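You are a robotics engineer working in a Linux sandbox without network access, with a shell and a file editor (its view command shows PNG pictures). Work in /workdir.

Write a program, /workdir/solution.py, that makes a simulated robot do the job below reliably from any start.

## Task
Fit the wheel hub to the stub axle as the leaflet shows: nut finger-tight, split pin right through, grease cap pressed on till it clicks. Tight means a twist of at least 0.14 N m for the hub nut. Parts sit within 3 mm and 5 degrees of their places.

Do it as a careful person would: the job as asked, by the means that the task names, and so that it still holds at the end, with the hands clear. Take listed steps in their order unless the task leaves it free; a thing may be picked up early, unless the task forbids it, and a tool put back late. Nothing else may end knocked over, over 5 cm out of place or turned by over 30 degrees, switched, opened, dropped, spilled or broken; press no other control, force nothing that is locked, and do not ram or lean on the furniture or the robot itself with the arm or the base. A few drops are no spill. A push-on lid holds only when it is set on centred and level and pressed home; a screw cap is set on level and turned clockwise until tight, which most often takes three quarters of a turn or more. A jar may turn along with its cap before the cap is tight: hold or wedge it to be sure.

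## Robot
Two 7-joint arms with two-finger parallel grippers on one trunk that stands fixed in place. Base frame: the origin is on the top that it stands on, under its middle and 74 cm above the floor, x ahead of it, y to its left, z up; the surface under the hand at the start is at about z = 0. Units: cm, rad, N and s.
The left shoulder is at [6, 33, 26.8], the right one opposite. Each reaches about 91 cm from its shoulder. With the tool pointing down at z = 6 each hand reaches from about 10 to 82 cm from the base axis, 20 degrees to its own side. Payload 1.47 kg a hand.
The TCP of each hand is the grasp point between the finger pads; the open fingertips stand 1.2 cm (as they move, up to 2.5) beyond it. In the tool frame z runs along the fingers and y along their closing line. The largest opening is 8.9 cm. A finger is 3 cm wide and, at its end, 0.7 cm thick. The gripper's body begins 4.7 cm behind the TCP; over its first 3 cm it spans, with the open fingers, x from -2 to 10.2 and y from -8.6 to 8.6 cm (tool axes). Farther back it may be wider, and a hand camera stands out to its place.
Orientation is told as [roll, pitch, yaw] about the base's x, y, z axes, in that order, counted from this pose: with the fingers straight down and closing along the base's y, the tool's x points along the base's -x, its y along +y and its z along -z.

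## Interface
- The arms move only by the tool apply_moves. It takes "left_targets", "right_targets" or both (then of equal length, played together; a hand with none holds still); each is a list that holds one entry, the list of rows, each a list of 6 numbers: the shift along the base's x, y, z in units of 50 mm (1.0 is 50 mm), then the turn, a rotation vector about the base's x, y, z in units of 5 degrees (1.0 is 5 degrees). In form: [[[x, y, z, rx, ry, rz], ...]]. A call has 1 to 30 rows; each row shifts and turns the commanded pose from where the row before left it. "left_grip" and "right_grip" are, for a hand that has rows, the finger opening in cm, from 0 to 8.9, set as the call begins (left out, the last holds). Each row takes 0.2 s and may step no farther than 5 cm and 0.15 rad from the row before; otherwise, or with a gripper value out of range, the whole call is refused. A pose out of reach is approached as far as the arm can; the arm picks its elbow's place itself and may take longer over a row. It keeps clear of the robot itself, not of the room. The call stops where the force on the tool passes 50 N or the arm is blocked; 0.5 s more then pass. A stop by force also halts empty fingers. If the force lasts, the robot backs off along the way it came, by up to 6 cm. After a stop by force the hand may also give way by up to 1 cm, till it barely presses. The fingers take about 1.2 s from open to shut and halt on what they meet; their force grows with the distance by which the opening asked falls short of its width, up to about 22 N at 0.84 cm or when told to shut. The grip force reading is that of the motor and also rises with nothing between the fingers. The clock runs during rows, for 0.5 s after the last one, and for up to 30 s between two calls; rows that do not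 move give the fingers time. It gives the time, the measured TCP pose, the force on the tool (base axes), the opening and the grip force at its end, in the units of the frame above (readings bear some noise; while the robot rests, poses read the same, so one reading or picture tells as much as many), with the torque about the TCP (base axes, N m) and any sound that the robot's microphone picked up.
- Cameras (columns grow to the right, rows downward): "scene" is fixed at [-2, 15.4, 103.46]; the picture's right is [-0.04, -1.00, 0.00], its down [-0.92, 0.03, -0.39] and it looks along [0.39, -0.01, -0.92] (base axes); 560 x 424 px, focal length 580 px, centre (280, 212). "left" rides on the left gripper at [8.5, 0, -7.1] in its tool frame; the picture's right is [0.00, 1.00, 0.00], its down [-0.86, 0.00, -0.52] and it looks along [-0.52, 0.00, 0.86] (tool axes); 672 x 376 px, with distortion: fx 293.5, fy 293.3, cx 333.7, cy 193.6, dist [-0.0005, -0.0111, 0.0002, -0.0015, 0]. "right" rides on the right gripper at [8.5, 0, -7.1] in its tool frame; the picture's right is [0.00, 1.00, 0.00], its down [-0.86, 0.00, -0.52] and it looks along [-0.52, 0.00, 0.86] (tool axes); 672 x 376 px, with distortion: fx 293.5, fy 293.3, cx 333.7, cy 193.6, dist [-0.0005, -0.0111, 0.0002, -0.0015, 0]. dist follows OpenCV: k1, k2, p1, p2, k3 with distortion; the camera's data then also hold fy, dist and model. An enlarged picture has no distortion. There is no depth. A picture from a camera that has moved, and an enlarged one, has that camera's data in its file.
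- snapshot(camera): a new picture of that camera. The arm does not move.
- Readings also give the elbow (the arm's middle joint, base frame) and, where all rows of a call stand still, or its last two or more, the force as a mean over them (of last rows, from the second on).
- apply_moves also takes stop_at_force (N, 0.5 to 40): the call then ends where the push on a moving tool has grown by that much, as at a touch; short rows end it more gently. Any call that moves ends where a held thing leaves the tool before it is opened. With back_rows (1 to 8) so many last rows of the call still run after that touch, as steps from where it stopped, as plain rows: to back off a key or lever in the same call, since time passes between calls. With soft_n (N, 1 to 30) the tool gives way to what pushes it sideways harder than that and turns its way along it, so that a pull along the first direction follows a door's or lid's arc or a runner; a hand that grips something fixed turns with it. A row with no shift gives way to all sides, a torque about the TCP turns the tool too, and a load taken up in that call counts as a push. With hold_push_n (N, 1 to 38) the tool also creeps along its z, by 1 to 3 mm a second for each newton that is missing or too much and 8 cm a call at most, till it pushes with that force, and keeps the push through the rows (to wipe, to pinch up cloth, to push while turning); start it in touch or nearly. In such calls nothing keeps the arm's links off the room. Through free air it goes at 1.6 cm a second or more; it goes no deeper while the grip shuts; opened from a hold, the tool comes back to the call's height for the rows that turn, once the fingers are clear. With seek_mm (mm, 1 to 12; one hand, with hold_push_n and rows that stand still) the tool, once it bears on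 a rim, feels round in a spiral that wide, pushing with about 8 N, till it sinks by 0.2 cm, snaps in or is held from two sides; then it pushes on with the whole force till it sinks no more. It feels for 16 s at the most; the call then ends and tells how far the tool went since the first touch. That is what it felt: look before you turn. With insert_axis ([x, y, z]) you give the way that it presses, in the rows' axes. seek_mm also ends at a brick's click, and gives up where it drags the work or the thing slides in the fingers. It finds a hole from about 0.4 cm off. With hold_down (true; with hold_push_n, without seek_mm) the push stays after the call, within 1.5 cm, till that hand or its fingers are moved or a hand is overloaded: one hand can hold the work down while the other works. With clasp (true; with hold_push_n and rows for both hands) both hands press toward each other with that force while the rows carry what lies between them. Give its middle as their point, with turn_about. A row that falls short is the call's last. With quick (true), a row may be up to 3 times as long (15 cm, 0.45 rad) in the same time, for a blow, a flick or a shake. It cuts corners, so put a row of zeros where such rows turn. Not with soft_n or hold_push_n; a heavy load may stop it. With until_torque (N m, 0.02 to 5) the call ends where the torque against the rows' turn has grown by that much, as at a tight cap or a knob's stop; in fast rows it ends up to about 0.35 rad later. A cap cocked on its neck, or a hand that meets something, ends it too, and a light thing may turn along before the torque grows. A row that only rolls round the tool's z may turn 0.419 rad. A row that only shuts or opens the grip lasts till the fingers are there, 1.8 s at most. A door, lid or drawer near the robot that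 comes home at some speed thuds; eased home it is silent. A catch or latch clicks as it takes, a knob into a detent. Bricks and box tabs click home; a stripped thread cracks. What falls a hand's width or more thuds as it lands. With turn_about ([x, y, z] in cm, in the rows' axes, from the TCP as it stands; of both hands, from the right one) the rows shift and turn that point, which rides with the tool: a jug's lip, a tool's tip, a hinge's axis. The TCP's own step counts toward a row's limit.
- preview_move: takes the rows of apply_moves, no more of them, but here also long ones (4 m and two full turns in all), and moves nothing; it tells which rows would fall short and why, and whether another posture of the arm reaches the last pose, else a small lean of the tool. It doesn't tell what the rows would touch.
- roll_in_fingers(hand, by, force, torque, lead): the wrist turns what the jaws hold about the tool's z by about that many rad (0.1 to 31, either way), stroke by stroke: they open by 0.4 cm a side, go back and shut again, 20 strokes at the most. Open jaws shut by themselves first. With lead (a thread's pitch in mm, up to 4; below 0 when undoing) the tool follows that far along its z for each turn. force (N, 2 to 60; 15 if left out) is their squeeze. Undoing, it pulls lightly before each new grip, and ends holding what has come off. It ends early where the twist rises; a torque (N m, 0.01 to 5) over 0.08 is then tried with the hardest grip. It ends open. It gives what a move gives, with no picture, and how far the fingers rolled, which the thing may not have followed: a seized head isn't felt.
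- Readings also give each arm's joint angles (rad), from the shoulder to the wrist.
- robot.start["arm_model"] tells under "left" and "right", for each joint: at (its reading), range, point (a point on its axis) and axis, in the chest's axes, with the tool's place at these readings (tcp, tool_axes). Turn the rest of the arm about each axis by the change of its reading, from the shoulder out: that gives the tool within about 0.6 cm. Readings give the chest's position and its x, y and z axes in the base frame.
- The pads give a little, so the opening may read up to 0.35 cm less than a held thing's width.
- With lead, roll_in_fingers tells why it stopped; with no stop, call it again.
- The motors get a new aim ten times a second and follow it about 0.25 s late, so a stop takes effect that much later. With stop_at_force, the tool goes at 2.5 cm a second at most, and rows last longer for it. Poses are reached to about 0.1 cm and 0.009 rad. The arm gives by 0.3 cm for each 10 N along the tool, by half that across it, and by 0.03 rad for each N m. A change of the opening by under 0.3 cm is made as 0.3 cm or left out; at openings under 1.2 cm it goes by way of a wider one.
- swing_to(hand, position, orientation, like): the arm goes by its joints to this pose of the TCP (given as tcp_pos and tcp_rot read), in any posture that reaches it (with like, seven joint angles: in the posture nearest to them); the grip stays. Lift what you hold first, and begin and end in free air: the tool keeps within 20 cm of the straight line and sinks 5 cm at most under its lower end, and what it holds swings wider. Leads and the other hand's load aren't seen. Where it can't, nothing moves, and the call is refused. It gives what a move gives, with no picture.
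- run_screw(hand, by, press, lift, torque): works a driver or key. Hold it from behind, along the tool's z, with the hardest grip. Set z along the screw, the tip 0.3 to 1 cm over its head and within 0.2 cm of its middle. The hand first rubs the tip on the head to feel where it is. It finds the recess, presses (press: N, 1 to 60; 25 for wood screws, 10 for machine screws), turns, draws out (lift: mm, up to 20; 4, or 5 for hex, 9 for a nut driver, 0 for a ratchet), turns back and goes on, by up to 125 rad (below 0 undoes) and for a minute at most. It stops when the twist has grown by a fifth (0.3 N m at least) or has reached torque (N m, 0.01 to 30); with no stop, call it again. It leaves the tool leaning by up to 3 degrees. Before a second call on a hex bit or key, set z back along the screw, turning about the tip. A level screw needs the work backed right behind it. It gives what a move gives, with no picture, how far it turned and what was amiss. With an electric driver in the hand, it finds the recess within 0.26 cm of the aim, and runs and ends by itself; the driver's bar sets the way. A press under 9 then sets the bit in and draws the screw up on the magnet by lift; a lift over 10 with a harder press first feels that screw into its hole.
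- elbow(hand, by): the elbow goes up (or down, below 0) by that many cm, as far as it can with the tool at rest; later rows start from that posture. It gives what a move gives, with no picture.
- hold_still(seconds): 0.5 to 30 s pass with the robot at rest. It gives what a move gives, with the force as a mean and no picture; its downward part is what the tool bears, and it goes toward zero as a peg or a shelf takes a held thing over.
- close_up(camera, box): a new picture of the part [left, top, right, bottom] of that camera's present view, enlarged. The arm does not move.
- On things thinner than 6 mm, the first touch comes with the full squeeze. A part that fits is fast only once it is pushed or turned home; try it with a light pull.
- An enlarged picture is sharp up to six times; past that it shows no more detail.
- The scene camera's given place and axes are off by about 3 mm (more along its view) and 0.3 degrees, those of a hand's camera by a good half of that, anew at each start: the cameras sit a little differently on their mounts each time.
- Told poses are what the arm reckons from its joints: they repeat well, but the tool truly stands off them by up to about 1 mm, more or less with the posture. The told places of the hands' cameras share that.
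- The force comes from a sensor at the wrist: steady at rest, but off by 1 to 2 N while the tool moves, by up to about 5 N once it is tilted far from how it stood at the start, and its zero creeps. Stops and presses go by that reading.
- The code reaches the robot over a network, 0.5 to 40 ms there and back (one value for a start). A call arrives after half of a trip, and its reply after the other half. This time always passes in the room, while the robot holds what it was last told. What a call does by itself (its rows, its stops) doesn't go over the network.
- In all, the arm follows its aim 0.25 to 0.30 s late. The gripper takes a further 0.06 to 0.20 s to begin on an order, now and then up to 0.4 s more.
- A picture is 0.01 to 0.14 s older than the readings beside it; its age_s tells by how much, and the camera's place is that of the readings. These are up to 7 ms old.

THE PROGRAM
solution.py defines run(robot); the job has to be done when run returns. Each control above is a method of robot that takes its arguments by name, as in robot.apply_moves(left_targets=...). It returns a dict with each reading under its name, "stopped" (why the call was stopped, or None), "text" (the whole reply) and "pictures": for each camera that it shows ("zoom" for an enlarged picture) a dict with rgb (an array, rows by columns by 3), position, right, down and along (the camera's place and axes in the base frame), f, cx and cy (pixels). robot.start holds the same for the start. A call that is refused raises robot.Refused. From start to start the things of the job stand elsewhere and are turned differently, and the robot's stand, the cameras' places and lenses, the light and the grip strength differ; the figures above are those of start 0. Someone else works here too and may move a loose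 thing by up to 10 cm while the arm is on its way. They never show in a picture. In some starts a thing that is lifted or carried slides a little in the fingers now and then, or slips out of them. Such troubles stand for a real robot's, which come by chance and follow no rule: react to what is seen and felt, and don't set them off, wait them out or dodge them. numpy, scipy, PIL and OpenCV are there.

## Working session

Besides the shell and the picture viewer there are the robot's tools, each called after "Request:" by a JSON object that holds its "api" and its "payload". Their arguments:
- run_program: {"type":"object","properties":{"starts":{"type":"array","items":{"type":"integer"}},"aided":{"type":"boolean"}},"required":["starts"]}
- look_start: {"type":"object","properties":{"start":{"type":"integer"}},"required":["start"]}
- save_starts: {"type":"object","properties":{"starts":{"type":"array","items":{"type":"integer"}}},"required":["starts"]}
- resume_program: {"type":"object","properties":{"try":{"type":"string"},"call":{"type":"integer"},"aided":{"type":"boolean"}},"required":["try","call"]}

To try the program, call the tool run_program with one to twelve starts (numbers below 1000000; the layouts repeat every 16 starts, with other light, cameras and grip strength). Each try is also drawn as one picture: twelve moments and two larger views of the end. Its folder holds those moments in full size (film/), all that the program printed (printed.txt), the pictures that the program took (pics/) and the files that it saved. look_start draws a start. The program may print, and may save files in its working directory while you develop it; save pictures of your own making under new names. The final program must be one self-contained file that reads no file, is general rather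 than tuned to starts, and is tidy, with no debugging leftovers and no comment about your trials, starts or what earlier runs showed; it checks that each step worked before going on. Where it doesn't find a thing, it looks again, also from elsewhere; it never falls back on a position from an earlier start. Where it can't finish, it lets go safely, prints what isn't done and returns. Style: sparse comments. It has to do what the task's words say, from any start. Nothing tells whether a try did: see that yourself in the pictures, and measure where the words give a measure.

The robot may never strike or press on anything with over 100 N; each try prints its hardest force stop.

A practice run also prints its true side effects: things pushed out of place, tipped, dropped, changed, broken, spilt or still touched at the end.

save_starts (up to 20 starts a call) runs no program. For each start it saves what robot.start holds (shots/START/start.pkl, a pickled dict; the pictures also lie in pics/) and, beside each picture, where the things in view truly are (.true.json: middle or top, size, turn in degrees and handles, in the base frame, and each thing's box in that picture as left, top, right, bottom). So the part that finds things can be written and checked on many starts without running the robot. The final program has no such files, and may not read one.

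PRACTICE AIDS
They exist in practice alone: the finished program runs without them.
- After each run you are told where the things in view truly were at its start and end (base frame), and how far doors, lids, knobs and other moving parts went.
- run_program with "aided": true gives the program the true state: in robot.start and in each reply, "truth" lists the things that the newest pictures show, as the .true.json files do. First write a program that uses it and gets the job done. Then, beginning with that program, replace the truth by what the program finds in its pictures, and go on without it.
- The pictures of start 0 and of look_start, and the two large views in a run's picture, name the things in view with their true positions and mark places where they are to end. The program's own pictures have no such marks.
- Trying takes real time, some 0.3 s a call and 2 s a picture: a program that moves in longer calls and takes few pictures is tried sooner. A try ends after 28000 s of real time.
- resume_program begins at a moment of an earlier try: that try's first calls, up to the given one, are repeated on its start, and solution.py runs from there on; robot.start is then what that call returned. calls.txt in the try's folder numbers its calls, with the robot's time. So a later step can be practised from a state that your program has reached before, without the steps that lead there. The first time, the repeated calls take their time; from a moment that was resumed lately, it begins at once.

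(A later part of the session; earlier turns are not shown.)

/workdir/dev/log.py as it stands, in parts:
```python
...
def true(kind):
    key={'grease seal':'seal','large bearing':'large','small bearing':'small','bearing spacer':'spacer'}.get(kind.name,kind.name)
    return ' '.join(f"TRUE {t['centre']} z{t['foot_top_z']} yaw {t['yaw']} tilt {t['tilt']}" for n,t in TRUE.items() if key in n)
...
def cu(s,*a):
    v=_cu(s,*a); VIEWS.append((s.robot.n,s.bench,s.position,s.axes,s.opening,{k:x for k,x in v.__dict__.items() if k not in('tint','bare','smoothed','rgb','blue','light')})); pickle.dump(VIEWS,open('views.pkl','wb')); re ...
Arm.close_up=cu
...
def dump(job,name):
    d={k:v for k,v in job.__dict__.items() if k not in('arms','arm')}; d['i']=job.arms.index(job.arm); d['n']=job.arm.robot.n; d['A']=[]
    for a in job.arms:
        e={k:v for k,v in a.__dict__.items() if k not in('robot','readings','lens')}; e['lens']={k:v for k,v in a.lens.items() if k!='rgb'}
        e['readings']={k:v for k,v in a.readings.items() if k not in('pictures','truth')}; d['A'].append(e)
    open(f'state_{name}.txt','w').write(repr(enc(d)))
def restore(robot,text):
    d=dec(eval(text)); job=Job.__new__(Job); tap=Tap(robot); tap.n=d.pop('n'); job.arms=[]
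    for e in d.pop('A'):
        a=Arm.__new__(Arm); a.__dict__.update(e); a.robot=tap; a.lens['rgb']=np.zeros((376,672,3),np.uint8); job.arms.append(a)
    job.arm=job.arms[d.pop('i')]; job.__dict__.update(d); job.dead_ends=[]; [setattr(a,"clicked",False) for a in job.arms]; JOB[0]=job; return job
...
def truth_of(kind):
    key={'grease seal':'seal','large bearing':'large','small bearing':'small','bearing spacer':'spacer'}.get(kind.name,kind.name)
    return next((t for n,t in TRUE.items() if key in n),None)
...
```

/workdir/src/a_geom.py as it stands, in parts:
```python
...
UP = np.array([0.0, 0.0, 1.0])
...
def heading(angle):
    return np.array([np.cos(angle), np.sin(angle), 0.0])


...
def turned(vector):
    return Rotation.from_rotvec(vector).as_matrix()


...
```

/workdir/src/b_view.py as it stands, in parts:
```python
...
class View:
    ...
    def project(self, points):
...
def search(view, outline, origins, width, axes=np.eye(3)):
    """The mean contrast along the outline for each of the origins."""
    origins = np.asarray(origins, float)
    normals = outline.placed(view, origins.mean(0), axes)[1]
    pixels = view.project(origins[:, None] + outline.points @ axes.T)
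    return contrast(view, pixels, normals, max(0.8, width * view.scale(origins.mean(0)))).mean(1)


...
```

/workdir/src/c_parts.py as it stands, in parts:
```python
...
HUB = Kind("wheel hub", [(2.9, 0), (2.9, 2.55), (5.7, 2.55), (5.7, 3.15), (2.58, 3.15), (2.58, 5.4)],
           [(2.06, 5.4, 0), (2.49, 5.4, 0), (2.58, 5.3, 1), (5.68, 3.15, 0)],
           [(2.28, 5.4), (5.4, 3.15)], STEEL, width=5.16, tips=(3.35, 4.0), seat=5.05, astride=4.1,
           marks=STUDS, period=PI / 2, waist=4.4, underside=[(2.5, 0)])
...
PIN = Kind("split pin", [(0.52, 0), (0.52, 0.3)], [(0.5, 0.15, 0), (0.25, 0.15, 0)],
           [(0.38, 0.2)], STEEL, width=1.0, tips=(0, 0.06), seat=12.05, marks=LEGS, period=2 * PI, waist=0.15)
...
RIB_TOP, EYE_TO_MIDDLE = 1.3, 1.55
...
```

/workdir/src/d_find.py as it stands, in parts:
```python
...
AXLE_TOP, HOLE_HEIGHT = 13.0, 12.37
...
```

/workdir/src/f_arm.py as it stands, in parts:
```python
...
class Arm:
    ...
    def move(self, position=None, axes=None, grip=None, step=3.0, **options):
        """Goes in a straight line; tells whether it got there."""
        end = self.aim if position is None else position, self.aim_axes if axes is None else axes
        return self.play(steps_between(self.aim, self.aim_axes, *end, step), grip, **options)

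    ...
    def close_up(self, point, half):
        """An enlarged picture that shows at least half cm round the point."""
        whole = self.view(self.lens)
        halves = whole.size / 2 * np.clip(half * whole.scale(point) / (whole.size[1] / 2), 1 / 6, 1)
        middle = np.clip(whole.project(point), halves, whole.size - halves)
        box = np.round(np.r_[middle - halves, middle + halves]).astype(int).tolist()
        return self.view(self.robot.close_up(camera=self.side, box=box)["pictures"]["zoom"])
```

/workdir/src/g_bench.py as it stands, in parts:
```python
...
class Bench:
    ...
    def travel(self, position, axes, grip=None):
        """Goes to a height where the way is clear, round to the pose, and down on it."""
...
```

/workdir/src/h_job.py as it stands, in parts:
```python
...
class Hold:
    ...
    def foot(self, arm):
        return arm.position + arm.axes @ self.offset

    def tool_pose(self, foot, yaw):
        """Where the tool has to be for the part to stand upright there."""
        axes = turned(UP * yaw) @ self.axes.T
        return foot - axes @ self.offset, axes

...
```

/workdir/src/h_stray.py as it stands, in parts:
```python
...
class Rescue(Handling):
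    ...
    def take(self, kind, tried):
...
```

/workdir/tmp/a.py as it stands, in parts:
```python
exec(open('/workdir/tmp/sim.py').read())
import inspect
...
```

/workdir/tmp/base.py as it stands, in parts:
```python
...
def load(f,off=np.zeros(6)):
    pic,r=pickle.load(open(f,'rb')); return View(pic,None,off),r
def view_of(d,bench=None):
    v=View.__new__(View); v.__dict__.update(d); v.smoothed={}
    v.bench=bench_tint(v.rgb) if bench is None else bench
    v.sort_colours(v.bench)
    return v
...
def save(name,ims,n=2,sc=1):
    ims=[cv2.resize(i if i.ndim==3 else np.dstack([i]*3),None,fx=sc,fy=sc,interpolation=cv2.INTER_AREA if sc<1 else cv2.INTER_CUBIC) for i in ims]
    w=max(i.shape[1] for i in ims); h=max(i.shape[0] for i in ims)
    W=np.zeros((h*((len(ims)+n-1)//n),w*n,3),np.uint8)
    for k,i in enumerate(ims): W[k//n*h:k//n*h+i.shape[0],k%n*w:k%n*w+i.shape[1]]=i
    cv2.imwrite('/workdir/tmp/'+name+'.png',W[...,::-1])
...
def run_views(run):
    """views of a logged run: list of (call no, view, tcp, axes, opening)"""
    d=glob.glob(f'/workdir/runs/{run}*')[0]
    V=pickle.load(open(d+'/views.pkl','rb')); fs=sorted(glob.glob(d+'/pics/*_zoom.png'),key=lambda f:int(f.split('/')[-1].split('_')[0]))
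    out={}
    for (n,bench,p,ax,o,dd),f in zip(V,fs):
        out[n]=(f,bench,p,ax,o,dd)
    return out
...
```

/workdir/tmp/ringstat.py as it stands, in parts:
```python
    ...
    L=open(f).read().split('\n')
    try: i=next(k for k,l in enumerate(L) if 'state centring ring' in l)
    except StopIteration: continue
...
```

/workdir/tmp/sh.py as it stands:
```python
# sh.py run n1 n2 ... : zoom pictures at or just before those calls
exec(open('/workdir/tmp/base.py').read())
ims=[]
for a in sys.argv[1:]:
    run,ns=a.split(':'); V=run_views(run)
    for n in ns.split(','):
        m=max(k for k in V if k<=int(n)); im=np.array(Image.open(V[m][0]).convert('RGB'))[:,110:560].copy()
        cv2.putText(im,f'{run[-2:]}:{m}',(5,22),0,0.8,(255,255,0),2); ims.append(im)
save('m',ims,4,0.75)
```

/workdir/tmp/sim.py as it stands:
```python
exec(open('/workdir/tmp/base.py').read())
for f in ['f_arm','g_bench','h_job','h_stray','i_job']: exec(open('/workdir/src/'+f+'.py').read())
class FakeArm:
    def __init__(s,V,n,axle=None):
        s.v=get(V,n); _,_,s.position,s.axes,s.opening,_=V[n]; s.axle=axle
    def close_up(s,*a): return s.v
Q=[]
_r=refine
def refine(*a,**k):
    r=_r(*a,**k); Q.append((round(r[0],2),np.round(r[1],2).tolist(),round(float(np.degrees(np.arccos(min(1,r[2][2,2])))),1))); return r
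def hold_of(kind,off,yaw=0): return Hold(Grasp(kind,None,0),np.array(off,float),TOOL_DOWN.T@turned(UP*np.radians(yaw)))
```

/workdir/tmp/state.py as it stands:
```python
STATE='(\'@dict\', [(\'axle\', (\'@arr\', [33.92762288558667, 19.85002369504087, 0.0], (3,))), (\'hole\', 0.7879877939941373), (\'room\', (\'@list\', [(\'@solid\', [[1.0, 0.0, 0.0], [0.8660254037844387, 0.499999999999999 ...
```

```bash
cd /workdir && cat > tmp/pinset.py <<'E'
exec(open('/workdir/tmp/sim.py').read())
import re,os
D=[]
for f in sorted(glob.glob('/workdir/runs/*/log.txt')):
    run=f.split('/')[-2]
    if not os.path.exists(f.replace('log.txt','views.pkl')): continue
    lines=open(f).read().split('\n'); V=None; first=None; inpin=False
    for l in lines:
        if 'state split pin' in l: inpin=True
        if 'state centring' in l: inpin=False
        m=re.search(r'pick -> <hold \[(.*?)\] pitch (\S+) yaw (\S+)>',l)
        if m: first=(np.array(m.group(1).split(),float),float(m.group(2)),float(m.group(3))); k=0
        m=re.search(r'measure_hold -> (.*?) #(\d+) .* o(0\.9\d*|1\.0\d*) .*TRUE (\[.*?\]) z(\[.*?\]) yaw (\S+) tilt (\S+)',l)
        if m and inpin and first is not None:
            try: V=V or run_views(run)
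            except Exception as e: print(run,e); break
            n=int(m.group(2))
            if n not in V: print('no view',run,n); continue
            k+=1
            D.append(dict(run=run,n=n,k=k,first=first,old=m.group(1),c=np.array(eval(m.group(4))),z=eval(m.group(5)),yaw=float(m.group(6)),tilt=float(m.group(7)),V={n:V[n]}))
pickle.dump(D,open('/workdir/tmp/pinset.pkl','wb')); print(len(D))
for d in D:
    f,bench,p,ax,o,dd=d['V'][d['n']]
    t=min(d['tilt'],180-d['tilt']); 
    # eye, for either sign of pitch
    way=heading(np.radians(d['yaw']+180)); es=[]
    span=d['z'][1]-d['z'][0]; pit=np.arcsin(np.clip((span-0.32)/3.9,0,1))
    for s in (1,-1):
        e=d['c']-1.5*(way*np.cos(pit)-s*UP*np.sin(pit))-0.15*UP; es.append(ax.T@(e-p)-d['first'][0])
    j=int(np.argmin([np.linalg.norm(e) for e in es]))
    print(d['run'],d['n'],d['k'],'first',d['first'][0][[0,2]],d['first'][1],'tilt',t,'pitch %.0f'%(np.degrees(pit)*(1,-1)[j]),'eye off',es[j].round(2),'| old',d['old'][6:50])
E
python3 tmp/pinset.py 2>&1 | sed 's/  */ /g' | cut -c1-170
```

```text
96
037_start33 421 1 first [-1.31 2.54] 0.0 tilt 4.0 pitch 1 eye off [-0.13 0.09 0.04] | old [-1.13 -0. 2.53] pitch 0.0 yaw 0.5>
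037_start35 354 1 first [-1.23 2.52] 0.0 tilt 0.0 pitch 1 eye off [-0.14 0.03 -0.03] | old [-1.29 -0.01 2.51] pitch 0.0 yaw 0.6>
037_start36 351 1 first [-1.26 2.52] -0.2 tilt 0.0 pitch 1 eye off [-0.13 -0.02 -0.02] | old [-1.31 0. 2.52] pitch -0.2 yaw -0.8>
037_start40 288 1 first [-1.29 2.52] -0.3 tilt 0.0 pitch 0 eye off [-0.12 0.08 -0.02] | old [-1.38 -0.01 2.52] pitch -0.3 yaw 1.8>
037_start40 290 2 first [-1.29 2.52] -0.3 tilt 0.0 pitch 0 eye off [-0.14 0. -0.04] | old [-1.37 -0.01 2.52] pitch -0.3 yaw 1.8>
037_start44 317 1 first [-1.22 2.51] 0.4 tilt 1.0 pitch 1 eye off [-0.11 0.04 -0. ] | old [-1.23 0.01 2.51] pitch 0.4 yaw 4.5>
037_start44 319 2 first [-1.22 2.51] 0.4 tilt 1.0 pitch 1 eye off [-0.08 0.08 0.01] | old [-1.24 0.01 2.5 ] pitch 0.4 yaw 5.1>
037_start46 493 1 first [1.27 2.52] 0.0 tilt 0.0 pitch -1 eye off [ 0.19 -0.01 -0.03] | old [ 1.3 -0. 2.51] pitch -0.0 yaw -179.2>
037_start47 341 1 first [-1.26 2.53] 0.0 tilt 1.0 pitch 0 eye off [-0.12 0.04 -0.07] | old [-1.23 0.02 2.52] pitch 0.0 yaw -0.5>
043_start48 311 1 first [-1.29 2.52] 0.0 tilt 0.0 pitch 0 eye off [-0.04 0.02 -0.03] | old [-1.27 0. 2.51] pitch 0.0 yaw -0.6>
043_start52 319 1 first [-1.24 2.53] -0.1 tilt 0.0 pitch -1 eye off [-0.17 0.1 -0. ] | old [-1.34 -0.01 2.53] pitch -0.1 yaw 0.5>
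043_start53 302 1 first [-1.26 2.52] 0.0 tilt 0.0 pitch 0 eye off [-0.09 0.02 -0.06] | old [-1.32 -0.01 2.51] pitch -0.0 yaw 0.8>
043_start54 317 1 first [-1.28 2.52] -0.1 tilt 0.0 pitch 0 eye off [-0.08 0.06 0.04] | old [-1.22 -0.01 2.52] pitch -0.0 yaw 0.5>
043_start55 423 1 first [1.25 2.53] 0.3 tilt 0.0 pitch 0 eye off [ 0.14 -0.04 0.1 ] | old [1.25 0.01 2.53] pitch 0.3 yaw 180.0>
043_start56 342 1 first [-1.26 2.51] 0.1 tilt 0.0 pitch 0 eye off [-0.15 0. 0.05] | old [-1.22 0. 2.51] pitch 0.1 yaw -0.4>
043_start57 301 1 first [-1.3 2.51] 0.1 tilt 0.0 pitch 0 eye off [-0.16 0.01 0.02] | old [-1.33 -0.01 2.51] pitch 0.1 yaw 1.6>
043_start59 450 1 first [-1.31 2.51] 0.1 tilt 0.0 pitch 0 eye off [-0.09 -0. 0.02] | old [-1.33 0. 2.51] pitch 0.1 yaw 1.3>
044_start48 291 1 first [-1.29 2.53] 0.0 tilt 0.0 pitch 0 eye off [-0.07 0.05 0.02] | old [-1.28 0.01 2.52] pitch 0.0 yaw 1.6>
044_start49 329 1 first [-1.3 2.51] 0.0 tilt 0.0 pitch 0 eye off [-0.06 0. 0.06] | old [-1.19 -0. 2.5 ] pitch 0.0 yaw 0.9>
044_start50 315 1 first [-1.29 2.54] 0.0 tilt 1.0 pitch -1 eye off [-0.13 0. -0.02] | old [-1.4 -0.02 2.53] pitch 0.0 yaw -0.5>
044_start52 304 1 first [-1.3 2.52] -0.1 tilt 0.0 pitch 1 eye off [-0.17 0.09 -0.03] | old [-1.38 -0.02 2.52] pitch -0.1 yaw 0.8>
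044_start59 340 1 first [-1.23 2.5 ] 0.0 tilt 1.0 pitch 0 eye off [-0.06 0.03 -0.01] | old [-1.12 0.01 2.5 ] pitch -0.0 yaw -1.2>
044_start60 297 1 first [-1.21 2.52] -0.1 tilt 0.0 pitch 0 eye off [-0.18 0.01 -0.01] | old [-1.24 0.02 2.52] pitch -0.1 yaw -1.5>
044_start61 322 1 first [-1.27 2.52] 0.1 tilt 1.0 pitch 0 eye off [-0.17 0.01 -0.05] | old [-1.37 -0.03 2.52] pitch 0.1 yaw 0.8>
044_start62 347 1 first [1.3 2.5] -0.1 tilt 0.0 pitch 1 eye off [ 0.04 -0.07 -0.02] | old [ 1.25 -0.01 2.5 ] pitch -0.1 yaw 179.3>
044_start63 335 1 first [-1.25 2.53] -0.3 tilt 0.0 pitch 0 eye off [-0.15 -0.03 -0.04] | old [-1.31 -0.01 2.53] pitch -0.3 yaw 0.5>
044_start64 318 1 first [-1.29 2.52] 0.3 tilt 0.0 pitch 1 eye off [-0.14 -0.01 -0.01] | old [-1.59 0. 2.52] pitch 0.3 yaw -2.1>
044_start64 320 2 first [-1.29 2.52] 0.3 tilt 0.0 pitch 0 eye off [-0.1 -0.07 0. ] | old [-1.49 0. 2.52] pitch 0.3 yaw -1.8>
044_start65 335 1 first [-1.24 2.52] 0.2 tilt 1.0 pitch -1 eye off [-0.18 -0.15 -0.03] | old [-1.2 -0.03 2.52] pitch 0.2 yaw -0.3>
047_start75 1283 1 first [-1.25 2.56] 8.8 tilt 2.0 pitch 1 eye off [-0.06 0.08 -0.01] | old [-1.27 -0.01 2.56] pitch 8.8 yaw 1.9>
047_start80 1470 1 first [1.27 2.51] -0.3 tilt 1.0 pitch 1 eye off [ 0.1 0.08 -0.03] | old [ 1.28 -0.01 2.51] pitch -0.3 yaw 178.8>
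049_start83 420 1 first [-1.25 2.55] 8.8 tilt 1.0 pitch 0 eye off [-0.06 0.02 -0.02] | old [-1.16 -0.01 2.55] pitch 8.8 yaw 0.7>
049_start85 930 1 first [-1.22 2.56] 8.6 tilt 2.0 pitch 1 eye off [-0.04 -0.02 0.06] | old [-1.5 0.04 2.56] pitch 8.6 yaw -1.8>
049_start86 523 1 first [1.27 2.52] 0.1 tilt 1.0 pitch -1 eye off [ 0. 0.05 -0.01] | old [ 1.17 -0.01 2.52] pitch 0.1 yaw -178.6>
049_start87 646 1 first [-1.21 2.53] -0.0 tilt 12.0 pitch 12 eye off [-0.19 -0.07 -0.03] | old [-2.81 -0.05 3.81] pitch -18.4 yaw -1.4>
049_start87 648 2 first [-1.21 2.53] -0.0 tilt 7.0 pitch -7 eye off [-0.13 -0.07 -0.08] | old [-2.75 -0.06 3.81] pitch -18.4 yaw -0.8>
049_start89 510 1 first [-1.25 2.52] 0.1 tilt 1.0 pitch 0 eye off [-0.11 -0.02 0.02] | old [-1.19 0.02 2.52] pitch 0.1 yaw -1.5>
052_start68 436 1 first [-1.2 2.49] -0.2 tilt 0.0 pitch 0 eye off [ 0. -0.04 -0. ] | old [-1.21 -0. 2.49] pitch -0.2 yaw -0.2>
052_start92 441 1 first [-1.21 2.53] 0.0 tilt 1.0 pitch 0 eye off [-0.14 -0.08 0. ] | old [-1.21 0.01 2.52] pitch 0.0 yaw -1.1>
052_start93 390 1 first [-1.26 2.52] 0.2 tilt 0.0 pitch 1 eye off [-0.07 0. -0.02] | old [-1.29 0.02 2.52] pitch 0.2 yaw -1.4>
052_start94 580 1 first [1.26 2.54] -8.7 tilt 1.0 pitch 1 eye off [ 0.1 -0.01 0. ] | old [ 1.28 -0.01 2.54] pitch -8.7 yaw 179.1>
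052_start95 611 1 first [1.29 2.52] 0.2 tilt 1.0 pitch 0 eye off [ 0.06 -0.01 -0. ] | old [1.29 0.01 2.52] pitch 0.2 yaw 179.0>
052_start97 361 1 first [-1.23 2.53] 0.0 tilt 0.0 pitch -1 eye off [-0.23 0.02 -0. ] | old [-1.42 -0. 2.53] pitch -0.0 yaw -1.3>
052_start99 476 1 first [-1.22 2.52] -0.1 tilt 1.0 pitch 0 eye off [-0.11 0.01 -0.05] | old [-1.5 0.03 2.52] pitch -0.1 yaw 9.1>
052_start99 478 2 first [-1.22 2.52] -0.1 tilt 1.0 pitch 1 eye off [-0.16 0.06 0. ] | old [-3.12 0.01 3.81] pitch -23.3 yaw 5.3>
052_start99 480 3 first [-1.22 2.52] -0.1 tilt 22.0 pitch -24 eye off [-0.15 0.02 0.03] | old 
052_start99 520 1 first [1.31 2.52] 0.0 tilt 1.0 pitch -1 eye off [ 0.03 -0.01 -0.02] | old [ 1.29 -0.02 2.52] pitch 0.0 yaw 175.8>
052_start99 522 2 first [1.31 2.52] 0.0 tilt 1.0 pitch 0 eye off [ 0.02 -0. -0.06] | old [ 1.31 -0.01 2.52] pitch 0.0 yaw 177.1>
053_start100 493 1 first [1.24 2.52] 0.1 tilt 0.0 pitch -1 eye off [0.03 0.05 0.01] | old [ 1.18 -0.03 2.52] pitch 0.0 yaw 178.3>
053_start101 490 1 first [-1.21 2.51] 0.0 tilt 0.0 pitch 0 eye off [-0.12 -0.01 0.07] | old [-1.22 -0.01 2.5 ] pitch 0.0 yaw -0.6>
053_start102 449 1 first [-1.31 2.53] 0.0 tilt 0.0 pitch 0 eye off [-0.08 0.11 0.02] | old [-1.29 -0.01 2.52] pitch 0.0 yaw 0.5>
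053_start103 350 1 first [1.28 2.57] -8.6 tilt 0.0 pitch 0 eye off [ 0.03 0.04 -0.09] | old [ 1.25 -0. 2.57] pitch -8.6 yaw -178.1>
053_start104 375 1 first [-1.28 2.52] 0.1 tilt 0.0 pitch 1 eye off [-0.03 0. -0.01] | old [-1.2 0.01 2.52] pitch 0.1 yaw 0.2>
053_start105 332 1 first [-1.22 2.53] -0.3 tilt 0.0 pitch 0 eye off [-0.12 0.02 0.03] | old [-1.3 -0. 2.53] pitch -0.3 yaw -2.9>
053_start105 334 2 first [-1.22 2.53] -0.3 tilt 0.0 pitch 0 eye off [-0.11 -0.03 -0.02] | old [-1.2 0.02 2.53] pitch -0.3 yaw -2.3>
053_start106 319 1 first [-1.28 2.52] -0.1 tilt 0.0 pitch 0 eye off [-0.1 0. -0.01] | old [-1.29 0.02 2.52] pitch -0.1 yaw 0.4>
053_start107 320 1 first [-1.29 2.53] 0.0 tilt 0.0 pitch -1 eye off [-0.11 -0.06 0.03] | old [-1.36 0. 2.53] pitch -0.0 yaw 0.1>
053_start108 312 1 first [-1.27 2.52] -0.3 tilt 0.0 pitch 0 eye off [-0.14 -0.02 0.01] | old [-1.27 -0. 2.52] pitch -0.3 yaw -0.8>
053_start109 362 1 first [-1.23 2.52] -0.1 tilt 0.0 pitch -1 eye off [-0.08 -0.03 0.02] | old [-1.27 0.03 2.52] pitch -0.1 yaw -0.4>
053_start110 320 1 first [1.28 2.51] -0.2 tilt 0.0 pitch 1 eye off [ 0.03 -0.02 -0.02] | old [ 1.27 -0.01 2.51] pitch -0.2 yaw 178.9>
053_start111 660 1 first [-1.26 2.52] 0.2 tilt 1.0 pitch -1 eye off [-0.02 -0.01 0.02] | old [-1.31 -0.02 2.52] pitch 0.2 yaw 1.0>
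055_start112 422 1 first [-1.26 2.51] 0.1 tilt 0.0 pitch 0 eye off [-0.14 0.05 -0.03] | old [-1.85 -0.03 3.01] pitch 0.1 yaw -0.9>
055_start112 424 2 first [-1.26 2.51] 0.1 tilt 0.0 pitch 0 eye off [-0.2 0.03 0.04] | old [-2.93 -0.03 4.03] pitch 5.3 yaw -1.4>
055_start112 426 3 first [-1.26 2.51] 0.1 tilt 6.0 pitch 6 eye off [-0.15 -0.01 0.03] | old 
055_start112 466 1 first [-1.18 2.55] 8.9 tilt 2.0 pitch 3 eye off [-0.13 0.02 0.01] | old [-1.12 0.01 2.55] pitch 8.9 yaw 1.0>
055_start113 364 1 first [-1.31 2.51] 0.1 tilt 0.0 pitch 0 eye off [-0.1 0.05 -0.06] | old [-1.35 0. 2.51] pitch 0.1 yaw 1.3>
055_start115 366 1 first [-1.31 2.52] -0.1 tilt 0.0 pitch 0 eye off [-0.13 0.01 0.07] | old [-1.35 -0. 2.52] pitch -0.1 yaw -0.9>
055_start116 365 1 first [-1.31 2.51] 0.1 tilt 0.0 pitch 0 eye off [-0.13 0.02 0.01] | old [-1.36 0.03 2.51] pitch 0.1 yaw -3.0>
055_start116 367 2 first [-1.31 2.51] 0.1 tilt 0.0 pitch 0 eye off [-0.11 0.08 -0.01] | old [-1.34 0.02 2.51] pitch 0.1 yaw -1.6>
057_start115 460 1 first [-1.26 2.55] 8.4 tilt 9.0 pitch 10 eye off [-0.13 -0.01 0.09] | old [-1.32 0.01 2.55] pitch 8.4 yaw 1.0>
058_start115 448 1 first [-1.28 2.52] -0.2 tilt 0.0 pitch 1 eye off [-0.19 0.07 0.01] | old [-1.33 0. 2.52] pitch -0.2 yaw -0.3>
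063_start124 384 1 first [-1.29 2.51] 0.1 tilt 0.0 pitch -1 eye off [-0.23 -0.04 0.02] | old [-1.35 -0. 2.51] pitch 0.1 yaw -1.9>
063_start124 386 2 first [-1.29 2.51] 0.1 tilt 0.0 pitch -1 eye off [-0.21 0.01 0.02] | old [-1.33 0.01 2.51] pitch 0.1 yaw -2.1>
063_start125 510 1 first [-1.26 2.51] 0.1 tilt 0.0 pitch -1 eye off [-0.03 -0.02 -0.02] | old [-1.3 -0. 2.51] pitch 0.1 yaw -0.8>
063_start126 332 1 first [1.23 2.53] 0.0 tilt 1.0 pitch 0 eye off [ 0.14 -0. 0.06] | old [1.25 0.01 2.53] pitch -0.0 yaw -179.8>
063_start127 326 1 first [-1.22 2.52] -0.1 tilt 0.0 pitch 0 eye off [-0.15 -0.09 -0.03] | old [-1.3 -0. 2.52] pitch -0.1 yaw -1.8>
063_start128 304 1 first [-1.22 2.5 ] 0.0 tilt 0.0 pitch 0 eye off [-0.07 0.06 0.04] | old [-1.22 -0.01 2.49] pitch 0.0 yaw 0.0>
063_start129 373 1 first [-1.28 2.52] 0.0 tilt 0.0 pitch -1 eye off [-0.11 -0.02 0.02] | old [-1.29 -0.01 2.51] pitch 0.0 yaw 0.1>
063_start130 372 1 first [-1.28 2.52] -0.3 tilt 0.0 pitch 0 eye off [-0.12 0.06 0.01] | old [-1.36 -0.01 2.52] pitch -0.3 yaw 2.8>
063_start130 374 2 first [-1.28 2.52] -0.3 tilt 0.0 pitch 0 eye off [-0.08 0.01 0.03] | old [-1.34 -0.01 2.52] pitch -0.2 yaw 2.7>
063_start131 343 1 first [-1.16 2.52] -0.3 tilt 0.0 pitch 1 eye off [-0.17 0.02 -0.01] | old [-2.47 -0.04 3.74] pitch 0.6 yaw 0.3>
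063_start131 345 2 first [-1.16 2.52] -0.3 tilt 1.0 pitch 1 eye off [-0.11 -0.01 0.01] | old [-0.45 0. 1.78] pitch -3.3 yaw 0.9>
063_start131 347 3 first [-1.16 2.52] -0.3 tilt 3.0 pitch -3 eye off [-0.17 0.04 -0.05] | old [-0.36 0.01 1.78] pitch -3.3 yaw 0.9>
063_start132 327 1 first [-1.26 2.52] -0.3 tilt 0.0 pitch 0 eye off [-0.09 0.03 0.06] | old [-1.53 0.01 2.52] pitch -0.3 yaw 0.7>
063_start133 286 1 first [-1.28 2.54] 0.0 tilt 1.0 pitch 0 eye off [-0.05 0.04 -0. ] | old [-1.23 0. 2.53] pitch 0.0 yaw -0.7>
063_start134 290 1 first [-1.29 2.55] -0.0 tilt 9.0 pitch 10 eye off [-0.04 -0.01 -0.08] | old [-0.65 0.02 1.89] pitch -11.0 yaw 1.3>
063_start134 292 2 first [-1.29 2.55] -0.0 tilt 2.0 pitch -3 eye off [ 0. -0.01 -0.07] | old [-2.04 -0.01 3.17] pitch -12.8 yaw 0.5>
063_start134 294 3 first [-1.29 2.55] -0.0 tilt 3.0 pitch -4 eye off [-0.04 -0.08 -0.07] | old [-2.81 -0.07 3.88] pitch -12.9 yaw 1.2>
063_start134 387 1 first [1.3 2.52] 0.0 tilt 0.0 pitch 0 eye off [-0.11 -0.01 -0.1 ] | old [1.25 0.01 2.52] pitch -0.0 yaw 179.8>
063_start136 409 1 first [-1.27 2.53] -0.1 tilt 16.0 pitch 16 eye off [-0.12 0.07 0.04] | old [-1.85 0.02 3.18] pitch -20.8 yaw 0.6>
063_start136 411 2 first [-1.27 2.53] -0.1 tilt 5.0 pitch -6 eye off [-0.08 -0.04 0.02] | old [-3.13 0.01 3.18] pitch -20.8 yaw 1.2>
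063_start136 413 3 first [-1.27 2.53] -0.1 tilt 5.0 pitch -6 eye off [-0.03 0.02 -0.01] | old [-4.56 0.01 1.98] pitch -33.2 yaw -10.7>
063_start136 529 1 first [1.28 2.52] -0.0 tilt 1.0 pitch 1 eye off [ 0.21 -0.05 -0.02] | old [0.56 0.04 2.52] pitch -0.0 yaw -173.6>
063_start136 531 2 first [1.28 2.52] -0.0 tilt 1.0 pitch 1 eye off [ 0.17 -0.11 -0.03] | old [ 1.26 -0.01 2.65] pitch -19.5 yaw -174.6>
063_start136 533 3 first [1.28 2.52] -0.0 tilt 20.0 pitch 22 eye off [ 0.14 -0.05 -0.07] | old [ 1.25 -0.01 2.65] pitch -19.5 yaw -174.6>
063_start136 667 1 first [-1.3 2.52] 0.1 tilt 0.0 pitch 0 eye off [-0.06 0.02 0.08] | old [-1.3 0.01 2.52] pitch 0.1 yaw 0.7>
```

```bash
cd /workdir && python3 tmp/sh.py 063_start134:290,292,387 063_start136:409,529,533 063_start131:343 055_start112:422 052_start99:476 049_start87:646 057_start115:460 063_start133:286
```

```text
(no output)
```

View /workdir/tmp/m.png

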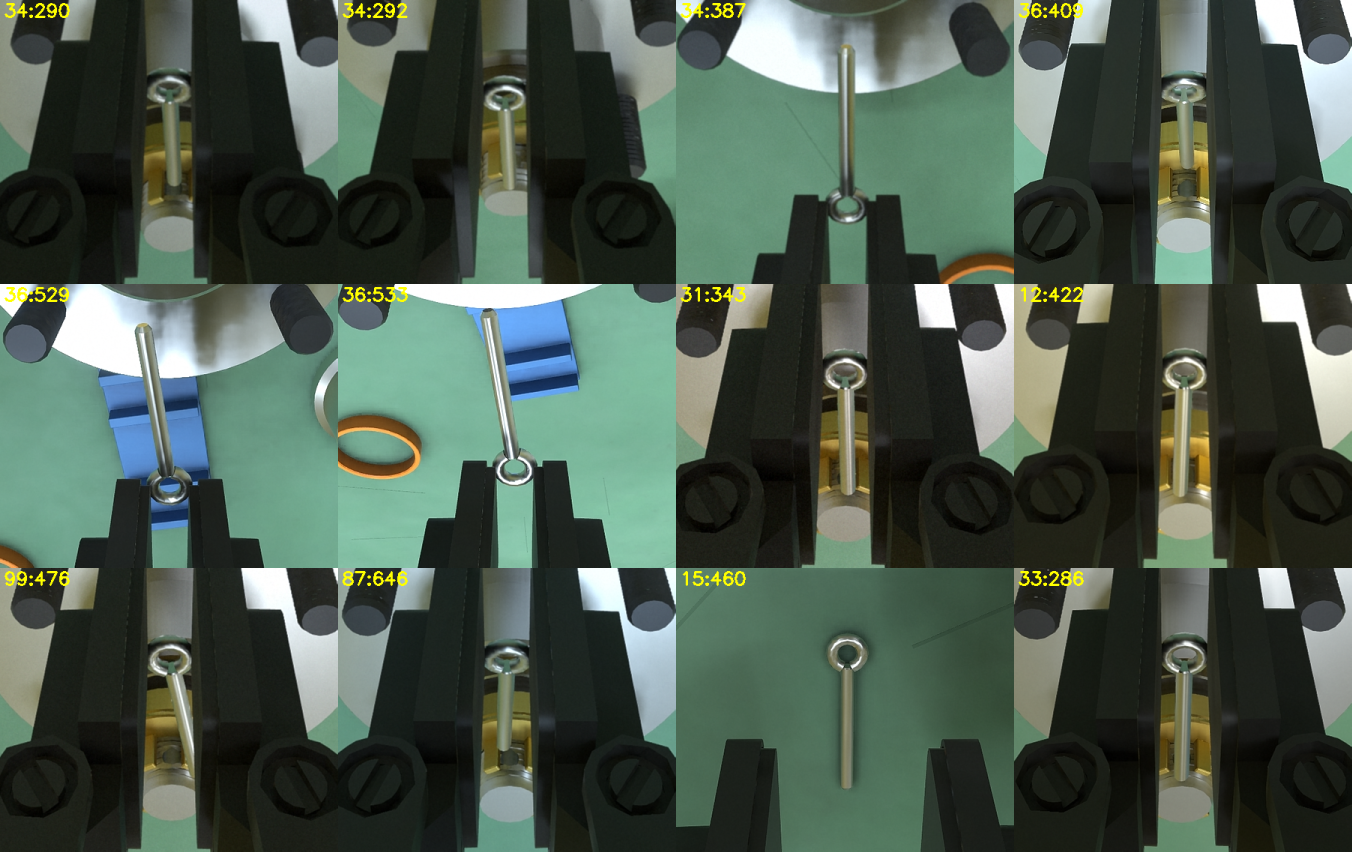

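```bash
cd /workdir && cp -r src src_bak8 && python3 - <<'E'
import json,glob
f=glob.glob('/workdir/shots/0/pics/*scene*.true.json')[0]
print([t for t in json.load(open(f))['things'] if 'pin' in t['name']])
E
cat > dev/pin_meas.py <<'E'


def run(robot):
    job = restore(robot, STATE)
    arm = job.arm
    out = []
    hold = job.take(PIN, [])
    arm = job.arm; axle = arm.axle
    def eye(yaw, past, height=HOLE_HEIGHT):
        return axle + (past - EYE_TO_MIDDLE) * heading(yaw) + (height - PIN.height / 2) * UP
    yaw = job.hole
    def shoot(tag):
        for h in (7.0, 1.2):
            job.travel(*hold.tool_pose(eye(yaw, -4.0, HOLE_HEIGHT + h), yaw)) if tag == 0 else arm.move(*hold.tool_pose(eye(yaw, -4.0, HOLE_HEIGHT + h), yaw), step=1.0)
            centre = hold.foot(arm) + arm.axes @ hold.axes @ [EYE_TO_MIDDLE, 0, 0.18]
            v = arm.close_up(centre, 2.8)
            out.append(dict(tag=tag, h=h, rgb=v.rgb, bench=arm.bench, d={k: x for k, x in v.__dict__.items() if k not in ('tint', 'bare', 'smoothed', 'rgb', 'blue', 'light')},
                            p=arm.position, ax=arm.axes, o=arm.opening, off=hold.offset, haxes=hold.axes, true=truth_of(PIN)))
            print(tag, h, true(PIN))
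            pickle.dump(out, open('pin.pkl', 'wb'))
    shoot(0)
    droop = 0.0
    for k in range(1, 5):
        # hook the tip under the flange's edge and lift a little
        flange = HUB.seat + 2.55
        low = axle + (-5.7 + 0.6 - 3.6 * np.cos(droop)) * heading(yaw)
        back = low - 2 * heading(yaw)
        z0 = flange - 1.0 + 3.3 * np.sin(droop) - 0.15
        arm.move(*hold.tool_pose(back + (HOLE_HEIGHT + 1.2) * UP, yaw), step=1.0)
        arm.move(*hold.tool_pose(back + z0 * UP, yaw), step=1.0, stop_at_force=6)
        arm.move(*hold.tool_pose(low + z0 * UP, yaw), step=0.5, stop_at_force=6)
        droop += 0.11
        arm.move(*hold.tool_pose(low + (flange - 0.31 + 3.3 * np.sin(droop)) * UP, yaw), step=0.2)
        arm.move(*hold.tool_pose(back + (flange - 0.45 + 3.3 * np.sin(droop)) * UP, yaw), step=0.5)
        arm.move(*hold.tool_pose(back + (HOLE_HEIGHT + 3) * UP, yaw), step=1.0)
        shoot(k)
E
dev/rs 063_start133 splitpin dev/pin_meas.py
```

```text
[{'name': 'split pin', 'centre': [27.4, -12.2, 1.5], 'size': [4.1, 1.0, 0.3], 'yaw': -117.0, 'tilt': 0, 'foot_top_z': [1.3, 1.6], 'box': [414, 274, 435, 285]}]
runs/063_start133/state_splitpin.txt call 270
```

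Request:
{"api": "resume_program", "payload": {"try": "063_start133", "call": 270, "aided": true}}

```text
start 133: the program ran to its end; ended at 499 s after 58 calls; force stops 0; side effects: wh pin is still touched; picture: runs/067_start133/film.png
truly, at the start (base frame, cm): brown grease seal middle [26.1, 48.0, 0.4], turned 19.0 degrees; large taper bearing middle [44.4, 38.7, 0.8], turned 136.0 degrees; black bearing spacer middle [26.3, 36.0, 1.1], turned -104.0 degrees; wheel hub middle [49.8, 24.4, 2.7], turned 132.0 degrees; small taper bearing middle [60.0, 33.7, 0.7], turned 122.0 degrees; thrust washer middle [13.9, 8.5, 1.5], turned -114.0 degrees; slotted nut lock middle [12.4, 16.3, 0.9], turned 165.0 degrees; orange centring ring middle [40.1, 8.9, 0.5], turned 174.0 degrees; hub nut middle [37.2, 27.0, 0.5], turned -26.0 degrees; grease cap middle [24.3, 13.6, 1.9], turned -123.0 degrees; leaflet middle [54.7, -0.2, 13.3], turned -132.0 degrees; ribbed parts rest middle [12.6, 5.5, 0.7], turned -114.0 degrees
truly, at the end (base frame, cm): brown grease seal middle [33.9, 19.8, 4.6], turned -45.0 degrees; large taper bearing middle [33.9, 19.8, 5.8], turned 118.0 degrees; black bearing spacer middle [33.9, 19.8, 7.6], turned -143.0 degrees; wheel hub middle [33.9, 19.8, 7.8], turned 137.0 degrees; small taper bearing middle [33.9, 19.8, 9.5], turned 78.0 degrees; thrust washer middle [33.9, 19.8, 10.4], turned -69.0 degrees; slotted nut lock middle [34.0, 19.8, 11.9], turned -135.0 degrees; split pin middle [30.9, 16.8, 12.7], turned -136.0 degrees; orange centring ring middle [40.1, 8.9, 0.5], turned 174.0 degrees; hub nut middle [33.9, 19.8, 11.2], turned -106.0 degrees; grease cap middle [24.3, 13.6, 1.9], turned -123.0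 degrees; ribbed parts rest middle [12.6, 5.5, 0.7], turned -114.0 degrees; leaflet middle [54.7, -0.2, 13.3], turned -132.0 degrees
0 7.0 TRUE [31.1, 17.0, 19.4] z[19.3, 19.6] yaw -135.0 tilt 0
0 1.2 TRUE [31.1, 17.0, 13.5] z[13.3, 13.7] yaw -136.0 tilt 0
1 7.0 TRUE [31.1, 17.0, 19.0] z[18.5, 19.5] yaw -136.0 tilt 10
1 1.2 TRUE [31.1, 17.0, 13.2] z[12.7, 13.7] yaw -136.0 tilt 10
2 7.0 TRUE [31.1, 16.9, 18.9] z[18.1, 19.6] yaw -136.0 tilt 16
2 1.2 TRUE [31.1, 16.9, 13.1] z[12.4, 13.8] yaw -136.0 tilt 16
3 7.0 TRUE [31.0, 16.8, 18.7] z[17.8, 19.7] yaw -136.0 tilt 23
3 1.2 TRUE [31.0, 16.8, 12.8] z[11.9, 13.8] yaw -136.0 tilt 23
4 7.0 TRUE [30.9, 16.7, 18.6] z[17.4, 19.7] yaw -136.0 tilt 30
4 1.2 TRUE [30.9, 16.8, 12.7] z[11.5, 13.8] yaw -136.0 tilt 30
```

```bash
cd /workdir && cat > tmp/pinv.py <<'E'
exec(open('/workdir/tmp/sim.py').read())
P=pickle.load(open(glob.glob('/workdir/runs/067*/pin.pkl')[0],'rb'))
ims=[]
for e in sorted(P,key=lambda e:-e['h']):
    v=view_of(dict(e['d'],rgb=e['rgb']),e['bench']); im=v.rgb.copy()
    foot=e['p']+e['ax']@e['off']; ax=e['ax']@e['haxes']
    ax=ax@turned([0,np.radians(e['true']['tilt']),0])
    for t in (0,3.45,3.6):
        p=v.project(foot+0.15*UP+ax@[t,0,0]); cv2.line(im,(int(p[0])+14,int(p[1])),(int(p[0])+40,int(p[1])),(255,0,0),1)
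    ims.append(im[:,230:440])
save('m',ims,5,1.3)
E
python3 tmp/pinv.py
```

```text
(no output)
```

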